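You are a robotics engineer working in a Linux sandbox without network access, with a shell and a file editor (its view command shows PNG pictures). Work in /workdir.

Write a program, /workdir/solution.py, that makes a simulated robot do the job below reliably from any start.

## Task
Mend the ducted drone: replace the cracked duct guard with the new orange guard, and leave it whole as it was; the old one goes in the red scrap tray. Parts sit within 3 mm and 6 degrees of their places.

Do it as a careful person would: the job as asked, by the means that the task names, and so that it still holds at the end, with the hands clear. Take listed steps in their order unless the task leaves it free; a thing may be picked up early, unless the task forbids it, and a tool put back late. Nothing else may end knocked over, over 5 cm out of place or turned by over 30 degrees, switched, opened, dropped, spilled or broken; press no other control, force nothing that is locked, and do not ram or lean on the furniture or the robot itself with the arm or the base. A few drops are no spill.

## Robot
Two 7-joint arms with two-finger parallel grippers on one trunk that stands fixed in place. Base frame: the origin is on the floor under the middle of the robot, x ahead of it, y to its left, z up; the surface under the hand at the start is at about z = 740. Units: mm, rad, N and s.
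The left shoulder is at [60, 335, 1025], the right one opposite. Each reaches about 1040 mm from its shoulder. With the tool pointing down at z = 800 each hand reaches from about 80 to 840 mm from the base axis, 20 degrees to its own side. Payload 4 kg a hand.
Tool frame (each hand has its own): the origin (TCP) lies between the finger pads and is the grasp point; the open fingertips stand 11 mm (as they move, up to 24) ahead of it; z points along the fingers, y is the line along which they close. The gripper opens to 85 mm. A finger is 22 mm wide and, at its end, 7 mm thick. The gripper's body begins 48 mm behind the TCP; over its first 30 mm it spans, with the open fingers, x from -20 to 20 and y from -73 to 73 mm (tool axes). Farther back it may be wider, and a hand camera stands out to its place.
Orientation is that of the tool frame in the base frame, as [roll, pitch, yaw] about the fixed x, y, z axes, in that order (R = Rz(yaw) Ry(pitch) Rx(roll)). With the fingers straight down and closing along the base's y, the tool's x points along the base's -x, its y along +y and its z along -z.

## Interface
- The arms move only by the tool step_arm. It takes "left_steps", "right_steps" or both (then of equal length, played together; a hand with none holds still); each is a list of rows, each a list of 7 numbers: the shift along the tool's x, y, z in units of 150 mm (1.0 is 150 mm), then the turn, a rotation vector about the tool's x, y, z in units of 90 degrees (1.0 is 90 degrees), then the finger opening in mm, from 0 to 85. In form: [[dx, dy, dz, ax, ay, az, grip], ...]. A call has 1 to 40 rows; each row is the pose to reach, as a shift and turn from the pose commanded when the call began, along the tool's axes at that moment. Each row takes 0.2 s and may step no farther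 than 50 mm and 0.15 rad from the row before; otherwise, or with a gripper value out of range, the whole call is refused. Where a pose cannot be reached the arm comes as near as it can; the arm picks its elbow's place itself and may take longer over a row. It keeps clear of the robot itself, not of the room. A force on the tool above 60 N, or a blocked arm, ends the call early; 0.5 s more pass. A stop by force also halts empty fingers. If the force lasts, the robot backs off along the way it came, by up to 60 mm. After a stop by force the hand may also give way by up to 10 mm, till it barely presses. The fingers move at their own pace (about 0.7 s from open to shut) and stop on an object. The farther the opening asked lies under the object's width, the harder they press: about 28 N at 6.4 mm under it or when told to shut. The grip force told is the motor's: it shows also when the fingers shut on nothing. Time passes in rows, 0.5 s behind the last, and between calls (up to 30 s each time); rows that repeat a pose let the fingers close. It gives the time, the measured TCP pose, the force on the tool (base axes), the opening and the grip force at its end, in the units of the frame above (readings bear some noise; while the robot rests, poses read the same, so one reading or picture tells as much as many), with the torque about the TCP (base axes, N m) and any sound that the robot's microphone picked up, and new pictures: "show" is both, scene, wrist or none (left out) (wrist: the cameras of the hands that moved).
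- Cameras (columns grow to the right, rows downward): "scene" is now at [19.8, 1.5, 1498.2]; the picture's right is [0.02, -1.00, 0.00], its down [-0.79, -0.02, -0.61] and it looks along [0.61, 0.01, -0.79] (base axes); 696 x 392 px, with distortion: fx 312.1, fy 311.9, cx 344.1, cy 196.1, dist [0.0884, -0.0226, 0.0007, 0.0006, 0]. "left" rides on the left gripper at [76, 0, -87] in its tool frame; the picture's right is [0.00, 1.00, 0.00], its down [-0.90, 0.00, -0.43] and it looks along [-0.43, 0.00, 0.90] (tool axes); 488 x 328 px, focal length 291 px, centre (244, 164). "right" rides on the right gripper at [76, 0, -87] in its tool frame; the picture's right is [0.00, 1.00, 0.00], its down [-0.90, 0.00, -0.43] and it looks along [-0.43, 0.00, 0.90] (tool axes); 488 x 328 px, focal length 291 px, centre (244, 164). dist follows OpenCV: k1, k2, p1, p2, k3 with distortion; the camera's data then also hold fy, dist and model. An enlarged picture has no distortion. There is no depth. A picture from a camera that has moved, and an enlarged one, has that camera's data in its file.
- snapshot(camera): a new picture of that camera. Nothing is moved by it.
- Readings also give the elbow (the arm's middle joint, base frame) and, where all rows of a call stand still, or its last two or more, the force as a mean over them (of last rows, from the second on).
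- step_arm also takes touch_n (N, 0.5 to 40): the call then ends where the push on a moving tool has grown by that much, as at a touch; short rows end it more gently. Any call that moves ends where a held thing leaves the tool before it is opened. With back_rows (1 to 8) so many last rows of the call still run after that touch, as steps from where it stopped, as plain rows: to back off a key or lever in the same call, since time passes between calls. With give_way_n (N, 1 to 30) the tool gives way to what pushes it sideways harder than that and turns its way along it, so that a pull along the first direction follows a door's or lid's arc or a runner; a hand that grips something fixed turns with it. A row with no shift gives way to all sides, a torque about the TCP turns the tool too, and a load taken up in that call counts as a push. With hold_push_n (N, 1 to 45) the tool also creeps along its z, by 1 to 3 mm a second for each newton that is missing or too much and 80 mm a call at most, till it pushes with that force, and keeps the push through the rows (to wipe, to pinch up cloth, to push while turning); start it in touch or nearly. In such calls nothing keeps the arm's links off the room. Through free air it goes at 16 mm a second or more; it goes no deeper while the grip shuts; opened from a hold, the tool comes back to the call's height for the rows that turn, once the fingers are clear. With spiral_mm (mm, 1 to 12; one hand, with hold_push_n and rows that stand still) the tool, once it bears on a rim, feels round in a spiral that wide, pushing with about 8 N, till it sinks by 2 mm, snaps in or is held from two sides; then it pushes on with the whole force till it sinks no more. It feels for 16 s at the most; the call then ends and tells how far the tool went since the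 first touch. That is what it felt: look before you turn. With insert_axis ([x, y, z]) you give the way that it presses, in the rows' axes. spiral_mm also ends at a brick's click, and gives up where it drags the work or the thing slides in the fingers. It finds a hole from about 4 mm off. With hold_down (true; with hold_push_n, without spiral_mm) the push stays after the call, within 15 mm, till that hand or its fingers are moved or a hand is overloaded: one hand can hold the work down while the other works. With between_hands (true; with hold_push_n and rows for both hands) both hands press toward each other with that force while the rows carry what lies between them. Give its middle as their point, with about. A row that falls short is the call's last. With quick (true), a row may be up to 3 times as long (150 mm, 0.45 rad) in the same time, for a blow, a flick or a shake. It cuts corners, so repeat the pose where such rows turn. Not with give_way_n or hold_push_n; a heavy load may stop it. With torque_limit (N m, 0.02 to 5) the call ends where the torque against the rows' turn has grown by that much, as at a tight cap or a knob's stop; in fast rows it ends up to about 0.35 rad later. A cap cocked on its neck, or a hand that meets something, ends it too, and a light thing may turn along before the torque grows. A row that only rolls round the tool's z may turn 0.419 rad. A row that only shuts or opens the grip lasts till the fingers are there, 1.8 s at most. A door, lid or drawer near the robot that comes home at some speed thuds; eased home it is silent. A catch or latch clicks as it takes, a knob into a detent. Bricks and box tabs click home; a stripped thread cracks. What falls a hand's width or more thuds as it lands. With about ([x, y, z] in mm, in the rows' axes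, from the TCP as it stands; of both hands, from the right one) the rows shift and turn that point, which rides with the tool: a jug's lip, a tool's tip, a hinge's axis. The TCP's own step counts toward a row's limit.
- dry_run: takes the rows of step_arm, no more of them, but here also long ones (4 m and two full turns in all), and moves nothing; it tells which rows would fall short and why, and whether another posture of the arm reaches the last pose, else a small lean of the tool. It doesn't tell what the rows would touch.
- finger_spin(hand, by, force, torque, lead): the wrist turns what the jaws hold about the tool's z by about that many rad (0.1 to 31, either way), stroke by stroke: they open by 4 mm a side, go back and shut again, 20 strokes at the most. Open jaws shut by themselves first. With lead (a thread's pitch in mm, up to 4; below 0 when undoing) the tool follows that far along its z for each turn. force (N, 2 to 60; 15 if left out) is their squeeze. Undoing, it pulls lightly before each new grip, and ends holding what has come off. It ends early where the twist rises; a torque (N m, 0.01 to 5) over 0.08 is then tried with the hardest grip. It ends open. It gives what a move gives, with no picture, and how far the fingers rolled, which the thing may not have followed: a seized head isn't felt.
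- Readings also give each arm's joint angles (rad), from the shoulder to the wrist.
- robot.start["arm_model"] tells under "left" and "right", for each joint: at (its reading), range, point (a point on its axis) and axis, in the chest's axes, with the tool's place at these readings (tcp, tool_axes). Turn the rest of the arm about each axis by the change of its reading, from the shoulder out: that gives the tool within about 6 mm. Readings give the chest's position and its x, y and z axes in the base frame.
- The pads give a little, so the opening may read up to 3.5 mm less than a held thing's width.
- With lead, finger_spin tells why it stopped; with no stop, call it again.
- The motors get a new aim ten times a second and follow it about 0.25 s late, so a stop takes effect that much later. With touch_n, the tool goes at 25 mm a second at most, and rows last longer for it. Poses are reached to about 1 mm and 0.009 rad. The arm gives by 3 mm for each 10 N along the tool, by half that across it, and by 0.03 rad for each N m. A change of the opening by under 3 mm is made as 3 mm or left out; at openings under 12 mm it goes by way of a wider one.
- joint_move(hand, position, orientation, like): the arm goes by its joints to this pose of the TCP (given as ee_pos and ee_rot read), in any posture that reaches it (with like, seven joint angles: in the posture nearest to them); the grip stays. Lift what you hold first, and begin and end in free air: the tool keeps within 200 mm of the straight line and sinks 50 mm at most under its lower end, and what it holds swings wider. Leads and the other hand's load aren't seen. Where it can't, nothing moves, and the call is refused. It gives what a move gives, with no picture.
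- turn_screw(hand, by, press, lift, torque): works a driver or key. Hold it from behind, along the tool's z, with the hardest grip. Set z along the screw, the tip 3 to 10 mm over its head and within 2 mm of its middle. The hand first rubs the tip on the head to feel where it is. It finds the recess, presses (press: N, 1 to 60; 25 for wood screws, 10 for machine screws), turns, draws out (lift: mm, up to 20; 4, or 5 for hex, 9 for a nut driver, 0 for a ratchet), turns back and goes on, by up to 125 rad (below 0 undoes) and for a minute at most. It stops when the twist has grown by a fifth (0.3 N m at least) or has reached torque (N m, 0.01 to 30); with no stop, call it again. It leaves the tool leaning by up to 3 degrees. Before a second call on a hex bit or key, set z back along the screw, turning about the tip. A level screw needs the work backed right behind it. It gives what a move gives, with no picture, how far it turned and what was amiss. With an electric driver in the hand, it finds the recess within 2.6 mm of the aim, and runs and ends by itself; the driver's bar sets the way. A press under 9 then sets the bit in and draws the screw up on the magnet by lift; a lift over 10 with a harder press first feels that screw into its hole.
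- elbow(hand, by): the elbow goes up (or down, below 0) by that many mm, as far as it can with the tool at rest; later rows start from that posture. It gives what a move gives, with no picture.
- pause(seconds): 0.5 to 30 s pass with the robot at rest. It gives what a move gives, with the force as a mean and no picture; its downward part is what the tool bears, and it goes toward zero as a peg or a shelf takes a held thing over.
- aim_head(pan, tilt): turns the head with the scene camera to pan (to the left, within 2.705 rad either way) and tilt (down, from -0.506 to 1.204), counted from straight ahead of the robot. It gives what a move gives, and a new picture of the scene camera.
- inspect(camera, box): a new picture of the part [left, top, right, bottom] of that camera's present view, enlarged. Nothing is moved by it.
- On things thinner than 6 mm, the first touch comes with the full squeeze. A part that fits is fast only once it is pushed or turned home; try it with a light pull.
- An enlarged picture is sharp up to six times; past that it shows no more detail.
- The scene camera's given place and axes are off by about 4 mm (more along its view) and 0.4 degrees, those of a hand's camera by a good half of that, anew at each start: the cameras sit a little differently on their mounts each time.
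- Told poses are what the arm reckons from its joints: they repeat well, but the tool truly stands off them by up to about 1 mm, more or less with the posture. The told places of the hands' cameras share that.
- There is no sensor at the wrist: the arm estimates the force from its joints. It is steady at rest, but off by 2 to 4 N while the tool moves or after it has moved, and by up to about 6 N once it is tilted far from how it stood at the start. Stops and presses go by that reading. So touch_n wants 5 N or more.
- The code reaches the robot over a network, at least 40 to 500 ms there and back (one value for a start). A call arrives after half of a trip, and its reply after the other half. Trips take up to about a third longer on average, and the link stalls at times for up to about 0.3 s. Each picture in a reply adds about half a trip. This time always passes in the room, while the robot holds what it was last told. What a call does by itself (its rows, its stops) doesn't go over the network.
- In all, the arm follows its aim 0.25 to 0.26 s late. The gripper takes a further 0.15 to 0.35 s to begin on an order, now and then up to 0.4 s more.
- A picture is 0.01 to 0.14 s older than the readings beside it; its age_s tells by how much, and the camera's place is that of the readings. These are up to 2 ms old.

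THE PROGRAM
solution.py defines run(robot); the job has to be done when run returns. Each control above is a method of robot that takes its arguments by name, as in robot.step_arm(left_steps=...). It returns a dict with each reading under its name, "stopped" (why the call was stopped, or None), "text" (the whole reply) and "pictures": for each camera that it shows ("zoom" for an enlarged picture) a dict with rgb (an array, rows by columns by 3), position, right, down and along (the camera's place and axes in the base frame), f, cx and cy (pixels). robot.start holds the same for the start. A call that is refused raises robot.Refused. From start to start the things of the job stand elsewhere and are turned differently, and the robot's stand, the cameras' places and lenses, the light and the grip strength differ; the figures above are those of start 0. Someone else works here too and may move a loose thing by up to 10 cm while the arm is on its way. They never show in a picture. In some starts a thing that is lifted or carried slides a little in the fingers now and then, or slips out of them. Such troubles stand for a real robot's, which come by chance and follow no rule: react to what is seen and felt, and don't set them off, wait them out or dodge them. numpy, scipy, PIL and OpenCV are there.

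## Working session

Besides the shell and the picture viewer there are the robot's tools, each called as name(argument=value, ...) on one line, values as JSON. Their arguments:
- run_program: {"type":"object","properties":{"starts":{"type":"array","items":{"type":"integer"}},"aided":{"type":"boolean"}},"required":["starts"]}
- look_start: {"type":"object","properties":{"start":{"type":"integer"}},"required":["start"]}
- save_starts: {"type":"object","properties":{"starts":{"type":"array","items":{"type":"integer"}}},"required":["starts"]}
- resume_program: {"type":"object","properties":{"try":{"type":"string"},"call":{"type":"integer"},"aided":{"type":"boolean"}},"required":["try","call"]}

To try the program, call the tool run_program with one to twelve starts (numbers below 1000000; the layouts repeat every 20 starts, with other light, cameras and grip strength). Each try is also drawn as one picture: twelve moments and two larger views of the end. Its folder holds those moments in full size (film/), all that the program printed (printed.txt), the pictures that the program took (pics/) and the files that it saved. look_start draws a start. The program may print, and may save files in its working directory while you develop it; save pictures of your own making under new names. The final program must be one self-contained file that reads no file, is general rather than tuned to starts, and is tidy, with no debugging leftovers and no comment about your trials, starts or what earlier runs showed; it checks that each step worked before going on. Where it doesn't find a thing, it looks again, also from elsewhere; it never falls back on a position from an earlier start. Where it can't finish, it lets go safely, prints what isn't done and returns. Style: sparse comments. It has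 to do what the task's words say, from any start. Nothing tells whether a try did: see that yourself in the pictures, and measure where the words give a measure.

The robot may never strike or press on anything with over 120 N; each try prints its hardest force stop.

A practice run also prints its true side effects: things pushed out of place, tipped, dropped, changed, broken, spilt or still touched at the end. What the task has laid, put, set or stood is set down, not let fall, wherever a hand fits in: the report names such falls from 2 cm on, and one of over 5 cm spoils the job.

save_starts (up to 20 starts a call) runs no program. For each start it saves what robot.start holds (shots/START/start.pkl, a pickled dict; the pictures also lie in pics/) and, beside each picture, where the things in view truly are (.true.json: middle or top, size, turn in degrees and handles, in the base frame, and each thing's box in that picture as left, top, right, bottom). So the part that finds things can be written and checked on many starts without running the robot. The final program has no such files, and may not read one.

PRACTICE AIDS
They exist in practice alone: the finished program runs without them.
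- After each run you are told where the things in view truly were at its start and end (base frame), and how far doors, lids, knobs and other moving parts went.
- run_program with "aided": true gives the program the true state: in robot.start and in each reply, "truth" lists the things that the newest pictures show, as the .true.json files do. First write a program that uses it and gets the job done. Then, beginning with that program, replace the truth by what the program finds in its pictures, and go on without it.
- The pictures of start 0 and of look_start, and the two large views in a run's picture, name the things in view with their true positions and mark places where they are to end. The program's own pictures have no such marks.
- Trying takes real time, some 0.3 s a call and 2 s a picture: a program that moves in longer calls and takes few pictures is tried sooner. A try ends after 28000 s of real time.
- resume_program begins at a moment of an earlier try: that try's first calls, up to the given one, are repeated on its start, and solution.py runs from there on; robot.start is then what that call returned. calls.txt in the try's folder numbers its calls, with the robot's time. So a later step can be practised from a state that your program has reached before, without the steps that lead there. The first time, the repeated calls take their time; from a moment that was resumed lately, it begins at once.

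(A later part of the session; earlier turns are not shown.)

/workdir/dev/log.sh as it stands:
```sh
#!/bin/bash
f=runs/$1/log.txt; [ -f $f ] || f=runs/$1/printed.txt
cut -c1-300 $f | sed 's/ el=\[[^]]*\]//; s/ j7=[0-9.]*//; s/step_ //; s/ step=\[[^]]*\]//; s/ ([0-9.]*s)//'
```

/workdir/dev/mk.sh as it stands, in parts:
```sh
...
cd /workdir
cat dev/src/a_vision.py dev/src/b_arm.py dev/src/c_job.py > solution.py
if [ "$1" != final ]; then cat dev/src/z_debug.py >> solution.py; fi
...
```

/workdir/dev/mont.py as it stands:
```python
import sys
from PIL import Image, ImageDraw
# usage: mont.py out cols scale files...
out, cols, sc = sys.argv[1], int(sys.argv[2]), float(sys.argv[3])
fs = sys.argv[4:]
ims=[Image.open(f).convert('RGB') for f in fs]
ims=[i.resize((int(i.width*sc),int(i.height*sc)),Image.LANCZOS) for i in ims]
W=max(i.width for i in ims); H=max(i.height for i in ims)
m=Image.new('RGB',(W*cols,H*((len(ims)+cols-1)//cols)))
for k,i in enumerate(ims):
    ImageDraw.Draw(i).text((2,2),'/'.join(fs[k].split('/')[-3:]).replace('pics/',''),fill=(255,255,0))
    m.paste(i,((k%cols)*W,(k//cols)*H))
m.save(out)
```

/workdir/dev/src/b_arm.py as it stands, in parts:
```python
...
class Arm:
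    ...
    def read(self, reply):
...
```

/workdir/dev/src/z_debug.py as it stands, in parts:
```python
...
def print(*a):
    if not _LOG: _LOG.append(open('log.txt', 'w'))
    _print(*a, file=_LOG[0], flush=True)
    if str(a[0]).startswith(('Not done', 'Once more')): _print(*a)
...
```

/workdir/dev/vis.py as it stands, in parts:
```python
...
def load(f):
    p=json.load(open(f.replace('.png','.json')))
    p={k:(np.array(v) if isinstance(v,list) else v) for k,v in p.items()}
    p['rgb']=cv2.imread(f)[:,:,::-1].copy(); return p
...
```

```bash
cd /workdir; dev/log.sh 015_start15 | cut -c1-170 | sed -n '279,292p;359,437p' | grep -v "^#.*rows=1 "; 
```

```text
== fit right white propeller
#205 t=381.2 r rows=14 p=[575.5, -153.8, 843.7] F=[-0.6, 0.4, 1.7] op=12.0 gf=32.2 
   m73 @207 white propeller+0 q=0.71 [574.92, -153.82, 812.35, 29.9, 0.8] TRUE [576.0, -161.0] z=812.0 yaw=-90.0 tilt=0
   m74 @207 drone+4 q=0.00 [619.97, -108.77, 780.33, 0.2, 0.0] TRUE [620.0, -110.0] z=748.0 yaw=-90.0 tilt=0
#208 t=387.0 r rows=16 p=[379.9, -380.2, 852.6] F=[0.2, 1.9, 1.6] op=12.0 gf=31.7 
#209 t=388.8 elbow r rows=0 p=[380.0, -380.3, 852.6] F=[-0.2, 1.1, 0.6] op=12.0 gf=31.8  right hand out of reach, approached as far as the arm can: row 1
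== search drone
   m75 @210 drone+4 q=0.67 [617.8, -115.48, 784.56, -0.22, 0.19] TRUE [620.0, -110.0] z=748.0 yaw=-90.0 tilt=0
#211 t=395.4 r rows=16 p=[573.1, -160.0, 843.6] F=[0.5, 1.2, 1.4] op=12.0 gf=31.4 
   m76 @213 white propeller+0 q=0.71 [572.48, -160.41, 812.05, 29.39, 0.13] TRUE [573.0, -168.0] z=811.0 yaw=-91.0 tilt=1
   m77 @213 drone+4 q=0.00 [617.8, -115.48, 780.33, -0.22, 0.0] TRUE [620.0, -110.0] z=748.0 yaw=-90.0 tilt=0
#214 t=401.0 r rows=16 p=[380.3, -380.0, 852.6] F=[-0.4, 3.5, 1.7] op=12.0 gf=32.0 
#215 t=402.5 elbow r rows=0 p=[380.3, -380.0, 852.6] F=[0.2, 3.4, 1.6] op=12.0 gf=31.9  right hand out of reach, approached as far as the arm can: row 1
== search drone
== fit right white propeller
#269 t=521.9 r rows=14 p=[573.4, -159.4, 843.5] F=[1.6, 2.5, 2.7] op=12.0 gf=31.9 
   m103 @271 white propeller+0 q=0.32 [572.03, -159.95, 812.44, 28.93, 0.28] TRUE [572.0, -167.0] z=812.0 yaw=-106.0 tilt=1
   m104 @271 white propeller+0 q=0.32 [572.03, -159.95, 812.44, 28.93, 0.28] TRUE [572.0, -167.0] z=812.0 yaw=-106.0 tilt=1
   m105 @271 white propeller+0 q=0.74 [572.57, -160.09, 811.88, 13.88, 0.73] TRUE [572.0, -167.0] z=812.0 yaw=-106.0 tilt=1
   m106 @271 drone+4 q=0.00 [617.7, -115.44, 780.33, -0.24, 0.0] TRUE [620.0, -110.0] z=748.0 yaw=-90.0 tilt=0
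#272 t=528.9 r rows=16 p=[381.0, -380.2, 853.0] F=[1.7, 2.5, 2.1] op=12.0 gf=32.0 
#273 t=530.4 elbow r rows=0 p=[381.0, -380.1, 853.1] F=[1.0, 2.2, 1.4] op=12.0 gf=31.9  right hand out of reach, approached as far as the arm can: row 1
== search drone
   m107 @274 drone+4 q=0.67 [617.73, -115.45, 784.68, -0.23, 0.19] TRUE [620.0, -110.0] z=748.0 yaw=-90.0 tilt=0
#275 t=537.2 r rows=16 p=[573.3, -159.6, 844.2] F=[-0.3, 1.9, 1.8] op=12.0 gf=32.2 
   m108 @277 white propeller+0 q=0.62 [571.84, -159.6, 812.5, 29.87, 0.83] TRUE [573.0, -167.0] z=812.0 yaw=-90.0 tilt=0
   m109 @277 white propeller+0 q=0.65 [571.78, -159.62, 812.63, 30.01, 1.26] TRUE [573.0, -167.0] z=812.0 yaw=-90.0 tilt=0
   m110 @277 drone+4 q=0.53 [620.12, -108.87, 780.32, 0.11, 0.47] TRUE [620.0, -110.0] z=748.0 yaw=-90.0 tilt=0
   m111 @277 drone+0 q=0.50 [620.34, -108.24, 780.42, 0.44, 0.55] TRUE [620.0, -110.0] z=748.0 yaw=-90.0 tilt=0
#285 t=550.1 r rows=7 p=[577.0, -152.8, 832.9] F=[-0.9, 1.6, 1.9] op=12.0 gf=31.6 stopped in row 7 (right hand): the force on the tool changed by as much as was asked; th
   m112 @286 white propeller+0 q=0.64 [575.97, -153.47, 801.61, 30.2, 0.56] TRUE [577.0, -161.0] z=801.0 yaw=-90.0 tilt=1
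   m113 @286 white propeller+0 q=0.64 [575.97, -153.47, 801.61, 30.2, 0.56] TRUE [577.0, -161.0] z=801.0 yaw=-90.0 tilt=1
   m114 @286 white propeller+0 q=0.64 [575.97, -153.47, 801.61, 30.2, 0.56] TRUE [577.0, -161.0] z=801.0 yaw=-90.0 tilt=1
   m115 @286 white propeller+0 q=0.64 [575.97, -153.47, 801.61, 30.2, 0.56] TRUE [577.0, -161.0] z=801.0 yaw=-90.0 tilt=1
#287 t=555.0 r rows=4 p=[577.3, -153.3, 847.9] F=[-0.7, 1.7, 0.2] op=12.0 gf=31.9 
   m116 @290 white propeller+0 q=0.74 [575.85, -153.17, 811.94, 30.13, 0.64] TRUE [577.0, -161.0] z=811.0 yaw=-90.0 tilt=1
   m117 @290 drone+4 q=0.00 [620.34, -108.24, 780.42, 0.44, 0.0] TRUE [620.0, -110.0] z=748.0 yaw=-90.0 tilt=0
#291 t=562.0 r rows=16 p=[380.0, -379.1, 852.8] F=[-0.2, 3.1, 0.3] op=12.0 gf=31.4 
#292 t=563.6 elbow r rows=0 p=[380.2, -378.9, 852.9] F=[0.4, 2.2, 1.3] op=12.0 gf=31.9  right hand out of reach, approached as far as the arm can: row 1
== search drone
   m118 @293 drone+4 q=0.66 [617.76, -115.48, 784.6, -0.22, 0.19] TRUE [620.0, -110.0] z=748.0 yaw=-90.0 tilt=0
#294 t=570.4 r rows=16 p=[574.3, -160.2, 844.3] F=[-0.3, 1.8, -0.2] op=12.0 gf=31.8 
   m119 @296 white propeller+0 q=0.70 [573.06, -160.4, 812.63, 29.07, 0.44] TRUE [574.0, -168.0] z=812.0 yaw=-91.0 tilt=0
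   m120 @296 drone+4 q=0.49 [620.3, -108.74, 780.55, 0.16, 0.51] TRUE [620.0, -110.0] z=748.0 yaw=-90.0 tilt=0
   m121 @296 drone+0 q=0.48 [620.47, -107.97, 780.43, 0.63, 0.56] TRUE [620.0, -110.0] z=748.0 yaw=-90.0 tilt=0
#302 t=580.2 r rows=7 p=[577.6, -153.4, 833.1] F=[-0.3, 1.2, 2.8] op=12.0 gf=32.0 stopped in row 7 (right hand): the force on the tool changed by as much as was asked; th
   m122 @303 white propeller+0 q=0.65 [576.42, -153.47, 801.49, 30.6, 0.95] TRUE [578.0, -161.0] z=800.0 yaw=-89.0 tilt=1
   m123 @303 white propeller+0 q=0.65 [576.42, -153.47, 801.49, 30.6, 0.95] TRUE [578.0, -161.0] z=800.0 yaw=-89.0 tilt=1
   m124 @303 white propeller+0 q=0.65 [576.42, -153.47, 801.49, 30.6, 0.95] TRUE [578.0, -161.0] z=800.0 yaw=-89.0 tilt=1
   m125 @303 white propeller+0 q=0.65 [576.42, -153.47, 801.49, 30.6, 0.95] TRUE [578.0, -161.0] z=800.0 yaw=-89.0 tilt=1
#304 t=585.6 r rows=4 p=[577.7, -153.6, 848.1] F=[-0.1, 2.9, -1.7] op=12.0 gf=32.1 
   m126 @307 white propeller+0 q=0.73 [576.12, -153.5, 812.38, 30.17, 0.71] TRUE [578.0, -161.0] z=811.0 yaw=-90.0 tilt=1
   m127 @307 drone+4 q=0.00 [620.47, -107.97, 780.43, 0.63, 0.0] TRUE [620.0, -110.0] z=748.0 yaw=-90.0 tilt=0
#308 t=592.7 r rows=16 p=[379.5, -378.9, 852.9] F=[0.9, -0.3, 2.2] op=12.0 gf=32.1 
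#309 t=594.3 elbow r rows=0 p=[379.8, -378.9, 853.1] F=[0.1, -0.3, 1.5] op=12.0 gf=31.5  right hand out of reach, approached as far as the arm can: row 1
== search drone
   m128 @310 drone+4 q=0.65 [617.79, -115.47, 784.58, -0.23, 0.19] TRUE [620.0, -110.0] z=748.0 yaw=-90.0 tilt=0
#311 t=600.7 r rows=16 p=[573.4, -159.9, 843.7] F=[0.7, 0.2, -0.4] op=11.5 gf=31.4 
   m129 @313 white propeller+0 q=0.66 [572.18, -160.3, 812.46, 31.06, 0.19] TRUE [574.0, -167.0] z=812.0 yaw=-89.0 tilt=0
   m130 @313 drone+4 q=0.55 [620.19, -108.95, 780.52, 0.19, 0.49] TRUE [620.0, -110.0] z=748.0 yaw=-90.0 tilt=0
   m131 @313 drone+0 q=0.56 [619.96, -108.49, 779.5, 0.43, 0.34] TRUE [620.0, -110.0] z=748.0 yaw=-90.0 tilt=0
#315 t=605.7 r rows=6 p=[576.6, -153.7, 833.0] F=[0.3, 0.2, 0.1] op=11.5 gf=31.9 stopped in row 5 (right hand): the force on the tool changed by as much as was asked; the
   m132 @316 white propeller+0 q=0.66 [575.91, -153.96, 801.49, 29.92, 0.27] TRUE [577.0, -161.0] z=801.0 yaw=-90.0 tilt=1
#317 t=608.0 r rows=4 p=[577.0, -153.8, 848.4] F=[1.5, 1.6, 0.3] op=11.5 gf=31.7 
   m133 @320 white propeller+0 q=0.71 [575.39, -153.83, 810.77, 30.13, 0.19] TRUE [577.0, -161.0] z=810.0 yaw=-90.0 tilt=1
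   m134 @320 drone+4 q=0.55 [620.4, -108.94, 780.36, 0.09, 0.42] TRUE [620.0, -110.0] z=748.0 yaw=-90.0 tilt=0
   m135 @320 drone+0 q=0.61 [619.93, -108.9, 780.68, -0.14, 0.47] TRUE [620.0, -110.0] z=748.0 yaw=-90.0 tilt=0
#322 t=614.2 r rows=7 p=[575.1, -154.0, 828.8] F=[-0.8, 2.2, 2.3] op=11.5 gf=32.1 
   m136 @323 white propeller+0 q=0.63 [574.78, -153.92, 796.35, 29.54, 0.3] TRUE [575.0, -161.0] z=796.0 yaw=-90.0 tilt=1
   m137 @323 white propeller+0 q=0.63 [574.78, -153.92, 796.35, 29.54, 0.3] TRUE [575.0, -161.0] z=796.0 yaw=-90.0 tilt=1
   m138 @323 white propeller+0 q=0.63 [574.78, -153.92, 796.35, 29.54, 0.3] TRUE [575.0, -161.0] z=796.0 yaw=-90.0 tilt=1
   m139 @323 white propeller+0 q=0.65 [574.72, -153.94, 796.42, 29.55, 0.28] TRUE [575.0, -161.0] z=796.0 yaw=-90.0 tilt=1
#324 t=619.2 r rows=7 p=[575.4, -153.6, 826.9] F=[-6.0, -1.3, 21.4] op=11.5 gf=31.4  heard: snap
== let_go right
#325 t=622.2 r rows=5 p=[575.5, -153.7, 827.0] F=[-0.1, 1.2, 2.2] op=25.6 gf=0.1 
#326 t=623.6 r rows=3 p=[575.0, -153.5, 843.0] F=[0.9, 1.3, -0.2] op=25.6 gf=0.1 
```

```bash
cd /workdir; python dev/mont.py /tmp/m.png 2 0.95 runs/015_start15/m074.jpg runs/015_start15/m121.jpg runs/015_start15/m131.jpg runs/015_start15/m135.jpg
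```

```text
(no output)
```

View /tmp/m.png

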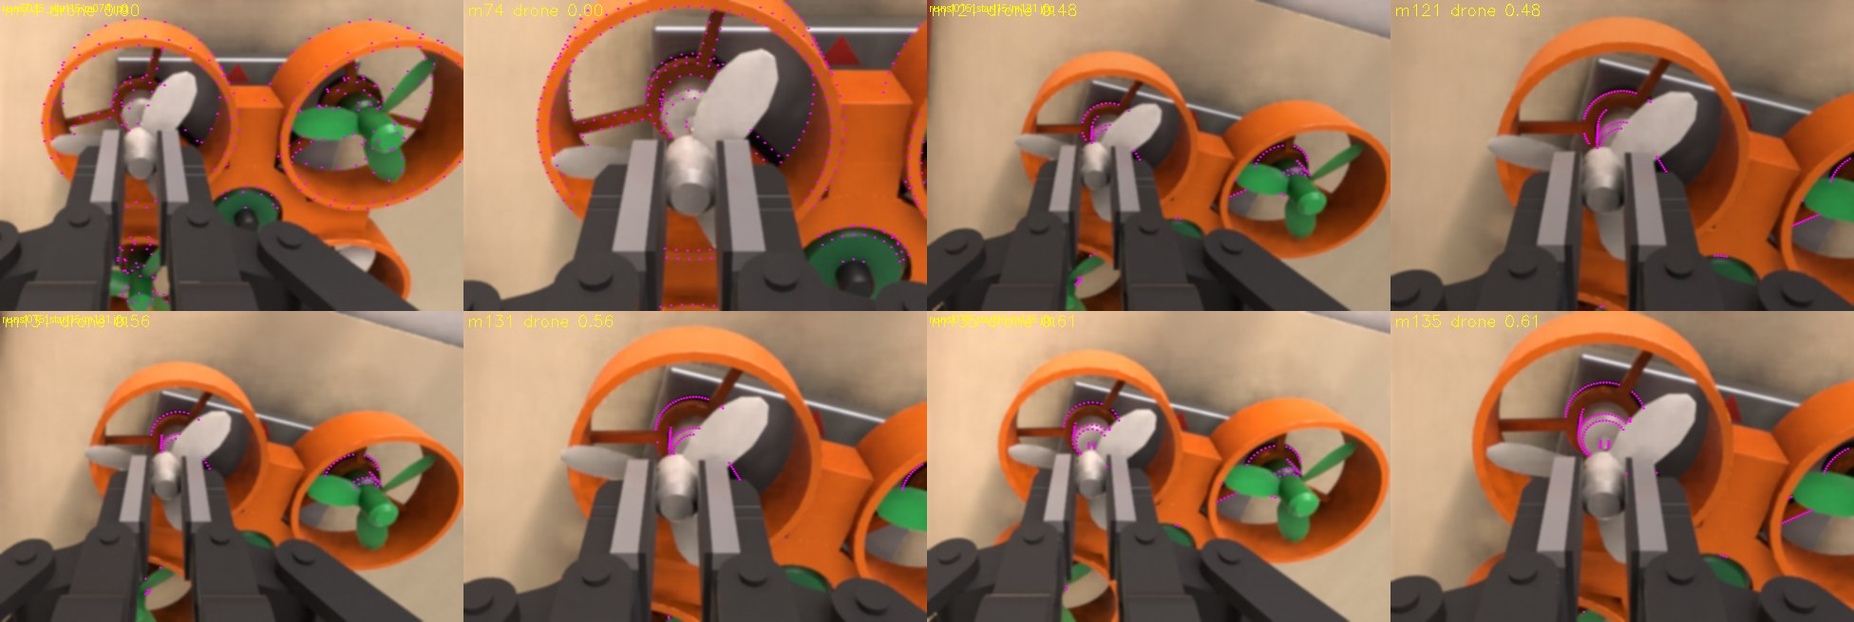

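```bash
cd /workdir; for s in 2 6 7 11 13 15; do dev/log.sh 015_start$s | grep "scrap tray+0" | tail -n +2 | cut -c1-150; done; n=$(dev/log.sh 015_start11 | grep "scrap tray+0" | tail -1 | sed 's/ *m\([0-9]*\).*/\1/'); n2=$(dev/log.sh 015_start7 | grep "scrap tray+0" | tail -1 | sed 's/ *m\([0-9]*\).*/\1/'); python dev/mont.py /tmp/m.png 3 1.25 runs/015_start11/m0$n.jpg runs/015_start7/m0$n2.jpg runs/015_start11/m004.jpg; python - <<'EOF'
import pickle,numpy as np
for k in range(20):
    s=pickle.load(open(f'/workdir/shots/{k}/start.pkl','rb'))
    print(k, s['left_joint angles'], s['right_joint angles'], np.round(np.degrees([s['left_ee_rot'][2], s['right_ee_rot'][2]])))
EOF
```

```text
   m40 @108 scrap tray+0 q=0.93 [677.11, -308.79, 747.97, 0.04, 0.21] TRUE [675.0, -310.0] z=748.0 yaw=-90.0 tilt=0
   m43 @102 scrap tray+0 q=0.89 [576.36, -209.45, 746.14, 0.68, 0.35] TRUE [575.0, -210.0] z=748.0 yaw=-90.0 tilt=0
   m40 @108 scrap tray+0 q=0.91 [570.52, -259.75, 747.08, -0.16, 0.26] TRUE [575.0, -260.0] z=748.0 yaw=-90.0 tilt=0
   m42 @110 scrap tray+0 q=0.83 [576.43, -258.86, 747.36, 0.29, 0.18] TRUE [575.0, -260.0] z=748.0 yaw=-90.0 tilt=0
   m40 @102 scrap tray+0 q=0.89 [610.48, -309.11, 747.52, -0.07, 0.05] TRUE [625.0, -310.0] z=748.0 yaw=-90.0 tilt=0
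   m40 @108 scrap tray+0 q=0.93 [576.13, -260.33, 747.03, -0.02, 0.09] TRUE [575.0, -260.0] z=748.0 yaw=-90.0 tilt=0
   m48 @117 scrap tray+0 q=0.86 [627.07, -358.27, 746.92, 0.16, 0.17] TRUE [625.0, -360.0] z=748.0 yaw=-90.0 tilt=0
0 [0.049, 0.326, -0.562, 1.522, 0.176, 1.346, 2.515] [-0.487, 0.517, -1.108, 1.464, 0.464, 1.442, 2.513] [-180.  180.]
1 [-0.03, 0.22, -0.515, 1.51, 0.108, 1.44, 2.651] [-0.447, 0.574, -1.159, 1.428, 0.524, 1.473, 2.438] [-180.  180.]
2 [-0.18, 0.454, -0.668, 1.468, 0.284, 1.319, 2.632] [-0.176, 0.297, -0.791, 1.485, 0.211, 1.447, 2.524] [-180. -180.]
3 [-0.742, 0.496, -1.262, 1.597, 0.476, 1.405, 2.574] [0.19, 0.419, -0.534, 1.428, 0.213, 1.354, 2.41] [-180. -180.]
4 [-0.098, 0.525, -0.709, 1.377, 0.342, 1.36, 2.529] [0.641, 0.531, 1.091, 1.525, -0.475, 1.374, -2.655] [ 180. -180.]
5 [-0.133, 0.457, -0.637, 1.424, 0.274, 1.347, 2.627] [-0.63, 0.599, -1.381, 1.452, 0.588, 1.562, 2.423] [180. 180.]
6 [0.016, 0.168, -0.382, 1.569, 0.063, 1.417, 2.738] [-0.058, 0.571, -0.716, 1.37, 0.37, 1.335, 2.48] [-180. -180.]
7 [-0.185, 0.564, -0.853, 1.401, 0.426, 1.365, 2.466] [-0.454, 0.539, -1.066, 1.52, 0.478, 1.365, 2.491] [180. 180.]
8 [-0.126, 0.328, -0.449, 1.421, 0.14, 1.426, 2.815] [0.089, 0.326, -0.56, 1.351, 0.171, 1.513, 2.506] [-180. -180.]
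9 [-0.056, 0.316, -0.695, 1.433, 0.201, 1.466, 2.505] [-0.391, 0.552, -1.107, 1.36, 0.489, 1.52, 2.466] [-180.  180.]
10 [-0.805, 0.511, -1.375, 1.552, 0.506, 1.491, 2.555] [-0.192, 0.534, -0.827, 1.393, 0.391, 1.382, 2.505] [-180. -180.]
11 [-0.07, 0.508, -0.674, 1.323, 0.311, 1.415, 2.553] [-0.677, 0.592, -1.445, 1.408, 0.586, 1.635, 2.442] [180. 180.]
12 [0.0, 0.274, -0.567, 1.454, 0.147, 1.457, 2.573] [-0.218, 0.295, -0.813, 1.55, 0.216, 1.388, 2.531] [-180. -180.]
13 [0.154, 0.307, -0.431, 1.452, 0.127, 1.408, 2.55] [-0.138, 0.316, -0.785, 1.44, 0.223, 1.478, 2.498] [-180.  180.]
14 [-0.103, 0.497, -0.67, 1.391, 0.307, 1.358, 2.569] [-0.62, 0.353, -1.292, 1.569, 0.34, 1.475, 2.457] [ 180. -180.]
15 [0.379, 0.412, -0.302, 1.36, 0.12, 1.388, 2.463] [-0.609, 0.574, -1.255, 1.557, 0.55, 1.414, 2.456] [-180. -180.]
16 [-0.377, 0.654, -1.19, 1.424, 0.606, 1.463, 2.34] [-0.115, 0.321, -0.768, 1.449, 0.223, 1.459, 2.491] [-180. -180.]
17 [-0.674, 0.618, -1.344, 1.599, 0.607, 1.419, 2.414] [-0.342, 0.339, -1.037, 1.445, 0.29, 1.522, 2.459] [ 180. -180.]
18 [0.126, 0.342, -0.496, 1.506, 0.166, 1.335, 2.506] [-0.445, 0.565, -1.173, 1.395, 0.52, 1.513, 2.445] [-180. -180.]
19 [-0.093, 0.401, -0.513, 1.431, 0.197, 1.361, 2.714] [-0.578, 0.593, -1.23, 1.576, 0.567, 1.379, 2.433] [-180. -180.]
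```

View /tmp/m.png

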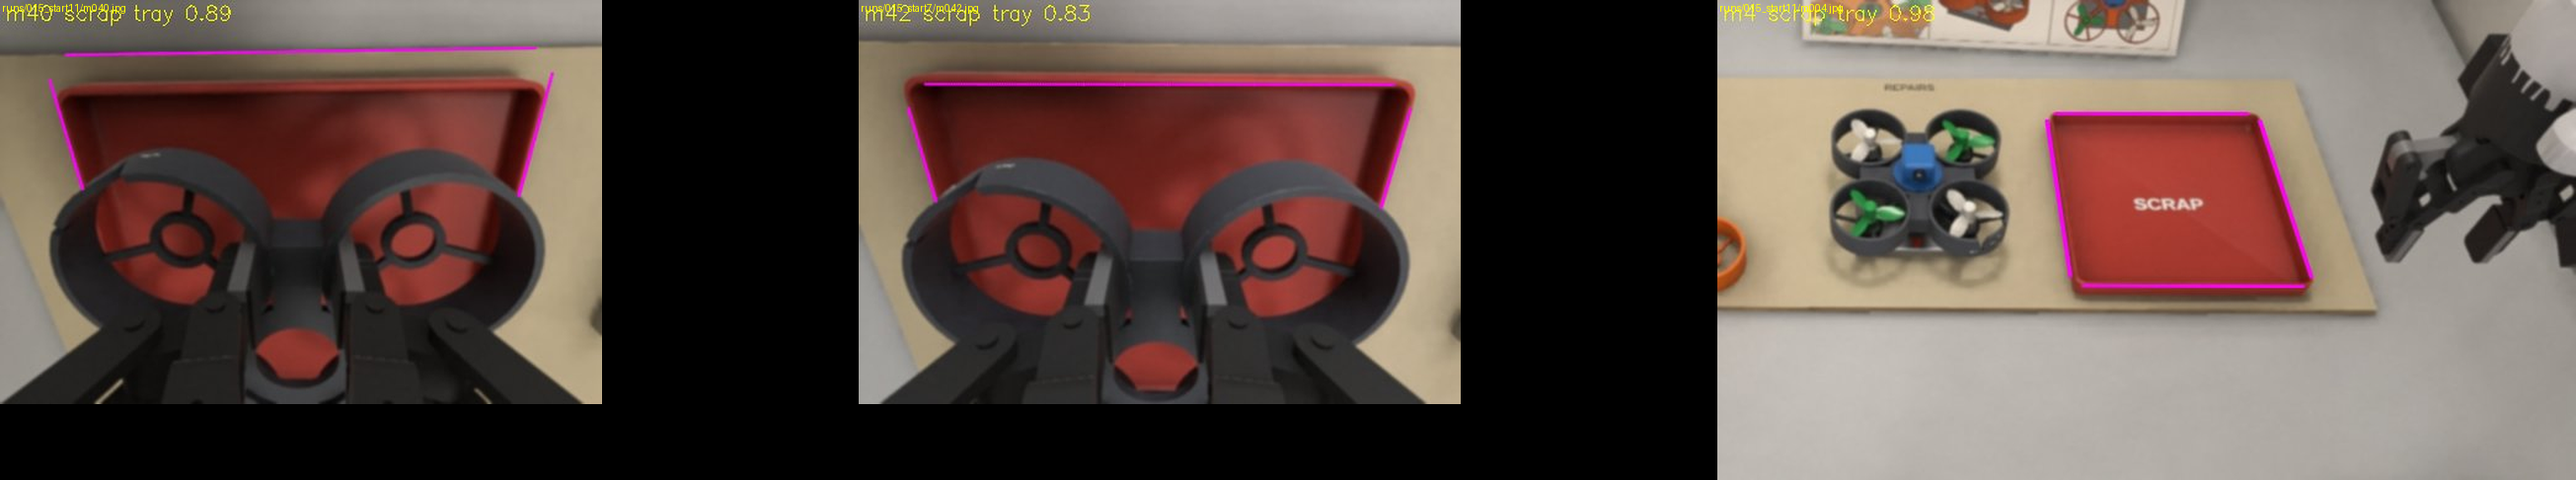

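```bash
cd /workdir; cat > /tmp/t.py <<'EOF'
import sys,json,re,glob
exec(open('dev/src/a_vision.py').read())
from PIL import Image
def load(f):
    j=json.load(open(f.replace('.png','.json'))); j['rgb']=np.array(Image.open(f).convert('RGB')); return j
print({k:v for k,v in load('runs/015_start11/pics/102_zoom.png').items() if k!='rgb'} if glob.glob('runs/015_start11/pics/102_zoom.png') else sorted(glob.glob('runs/015_start11/pics/1*'))[:8])
EOF
python /tmp/t.py; ls runs/015_start11/pics | head -20; grep -h -o "el=\[[^]]*\]" runs/015_start15/log.txt | sed 's/el=\[//; s/\]//' | awk -F, '{print $2}' | sort -n | sed -n '1p;$p'
```

```text
['runs/015_start11/pics/107_zoom.json', 'runs/015_start11/pics/107_zoom.png', 'runs/015_start11/pics/113_zoom.json', 'runs/015_start11/pics/113_zoom.png', 'runs/015_start11/pics/116_zoom.json', 'runs/015_start11/pics/116_zoom.png', 'runs/015_start11/pics/126_zoom.json', 'runs/015_start11/pics/126_zoom.png']
000_left.json
000_left.png
000_right.json
000_right.png
000_scene.json
000_scene.png
005_zoom.json
005_zoom.png
010_zoom.json
010_zoom.png
011_scene.json
011_scene.png
012_zoom.json
012_zoom.png
013_zoom.json
013_zoom.png
014_zoom.json
014_zoom.png
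016_zoom.json
016_zoom.png
 -507.0
 410.0
```

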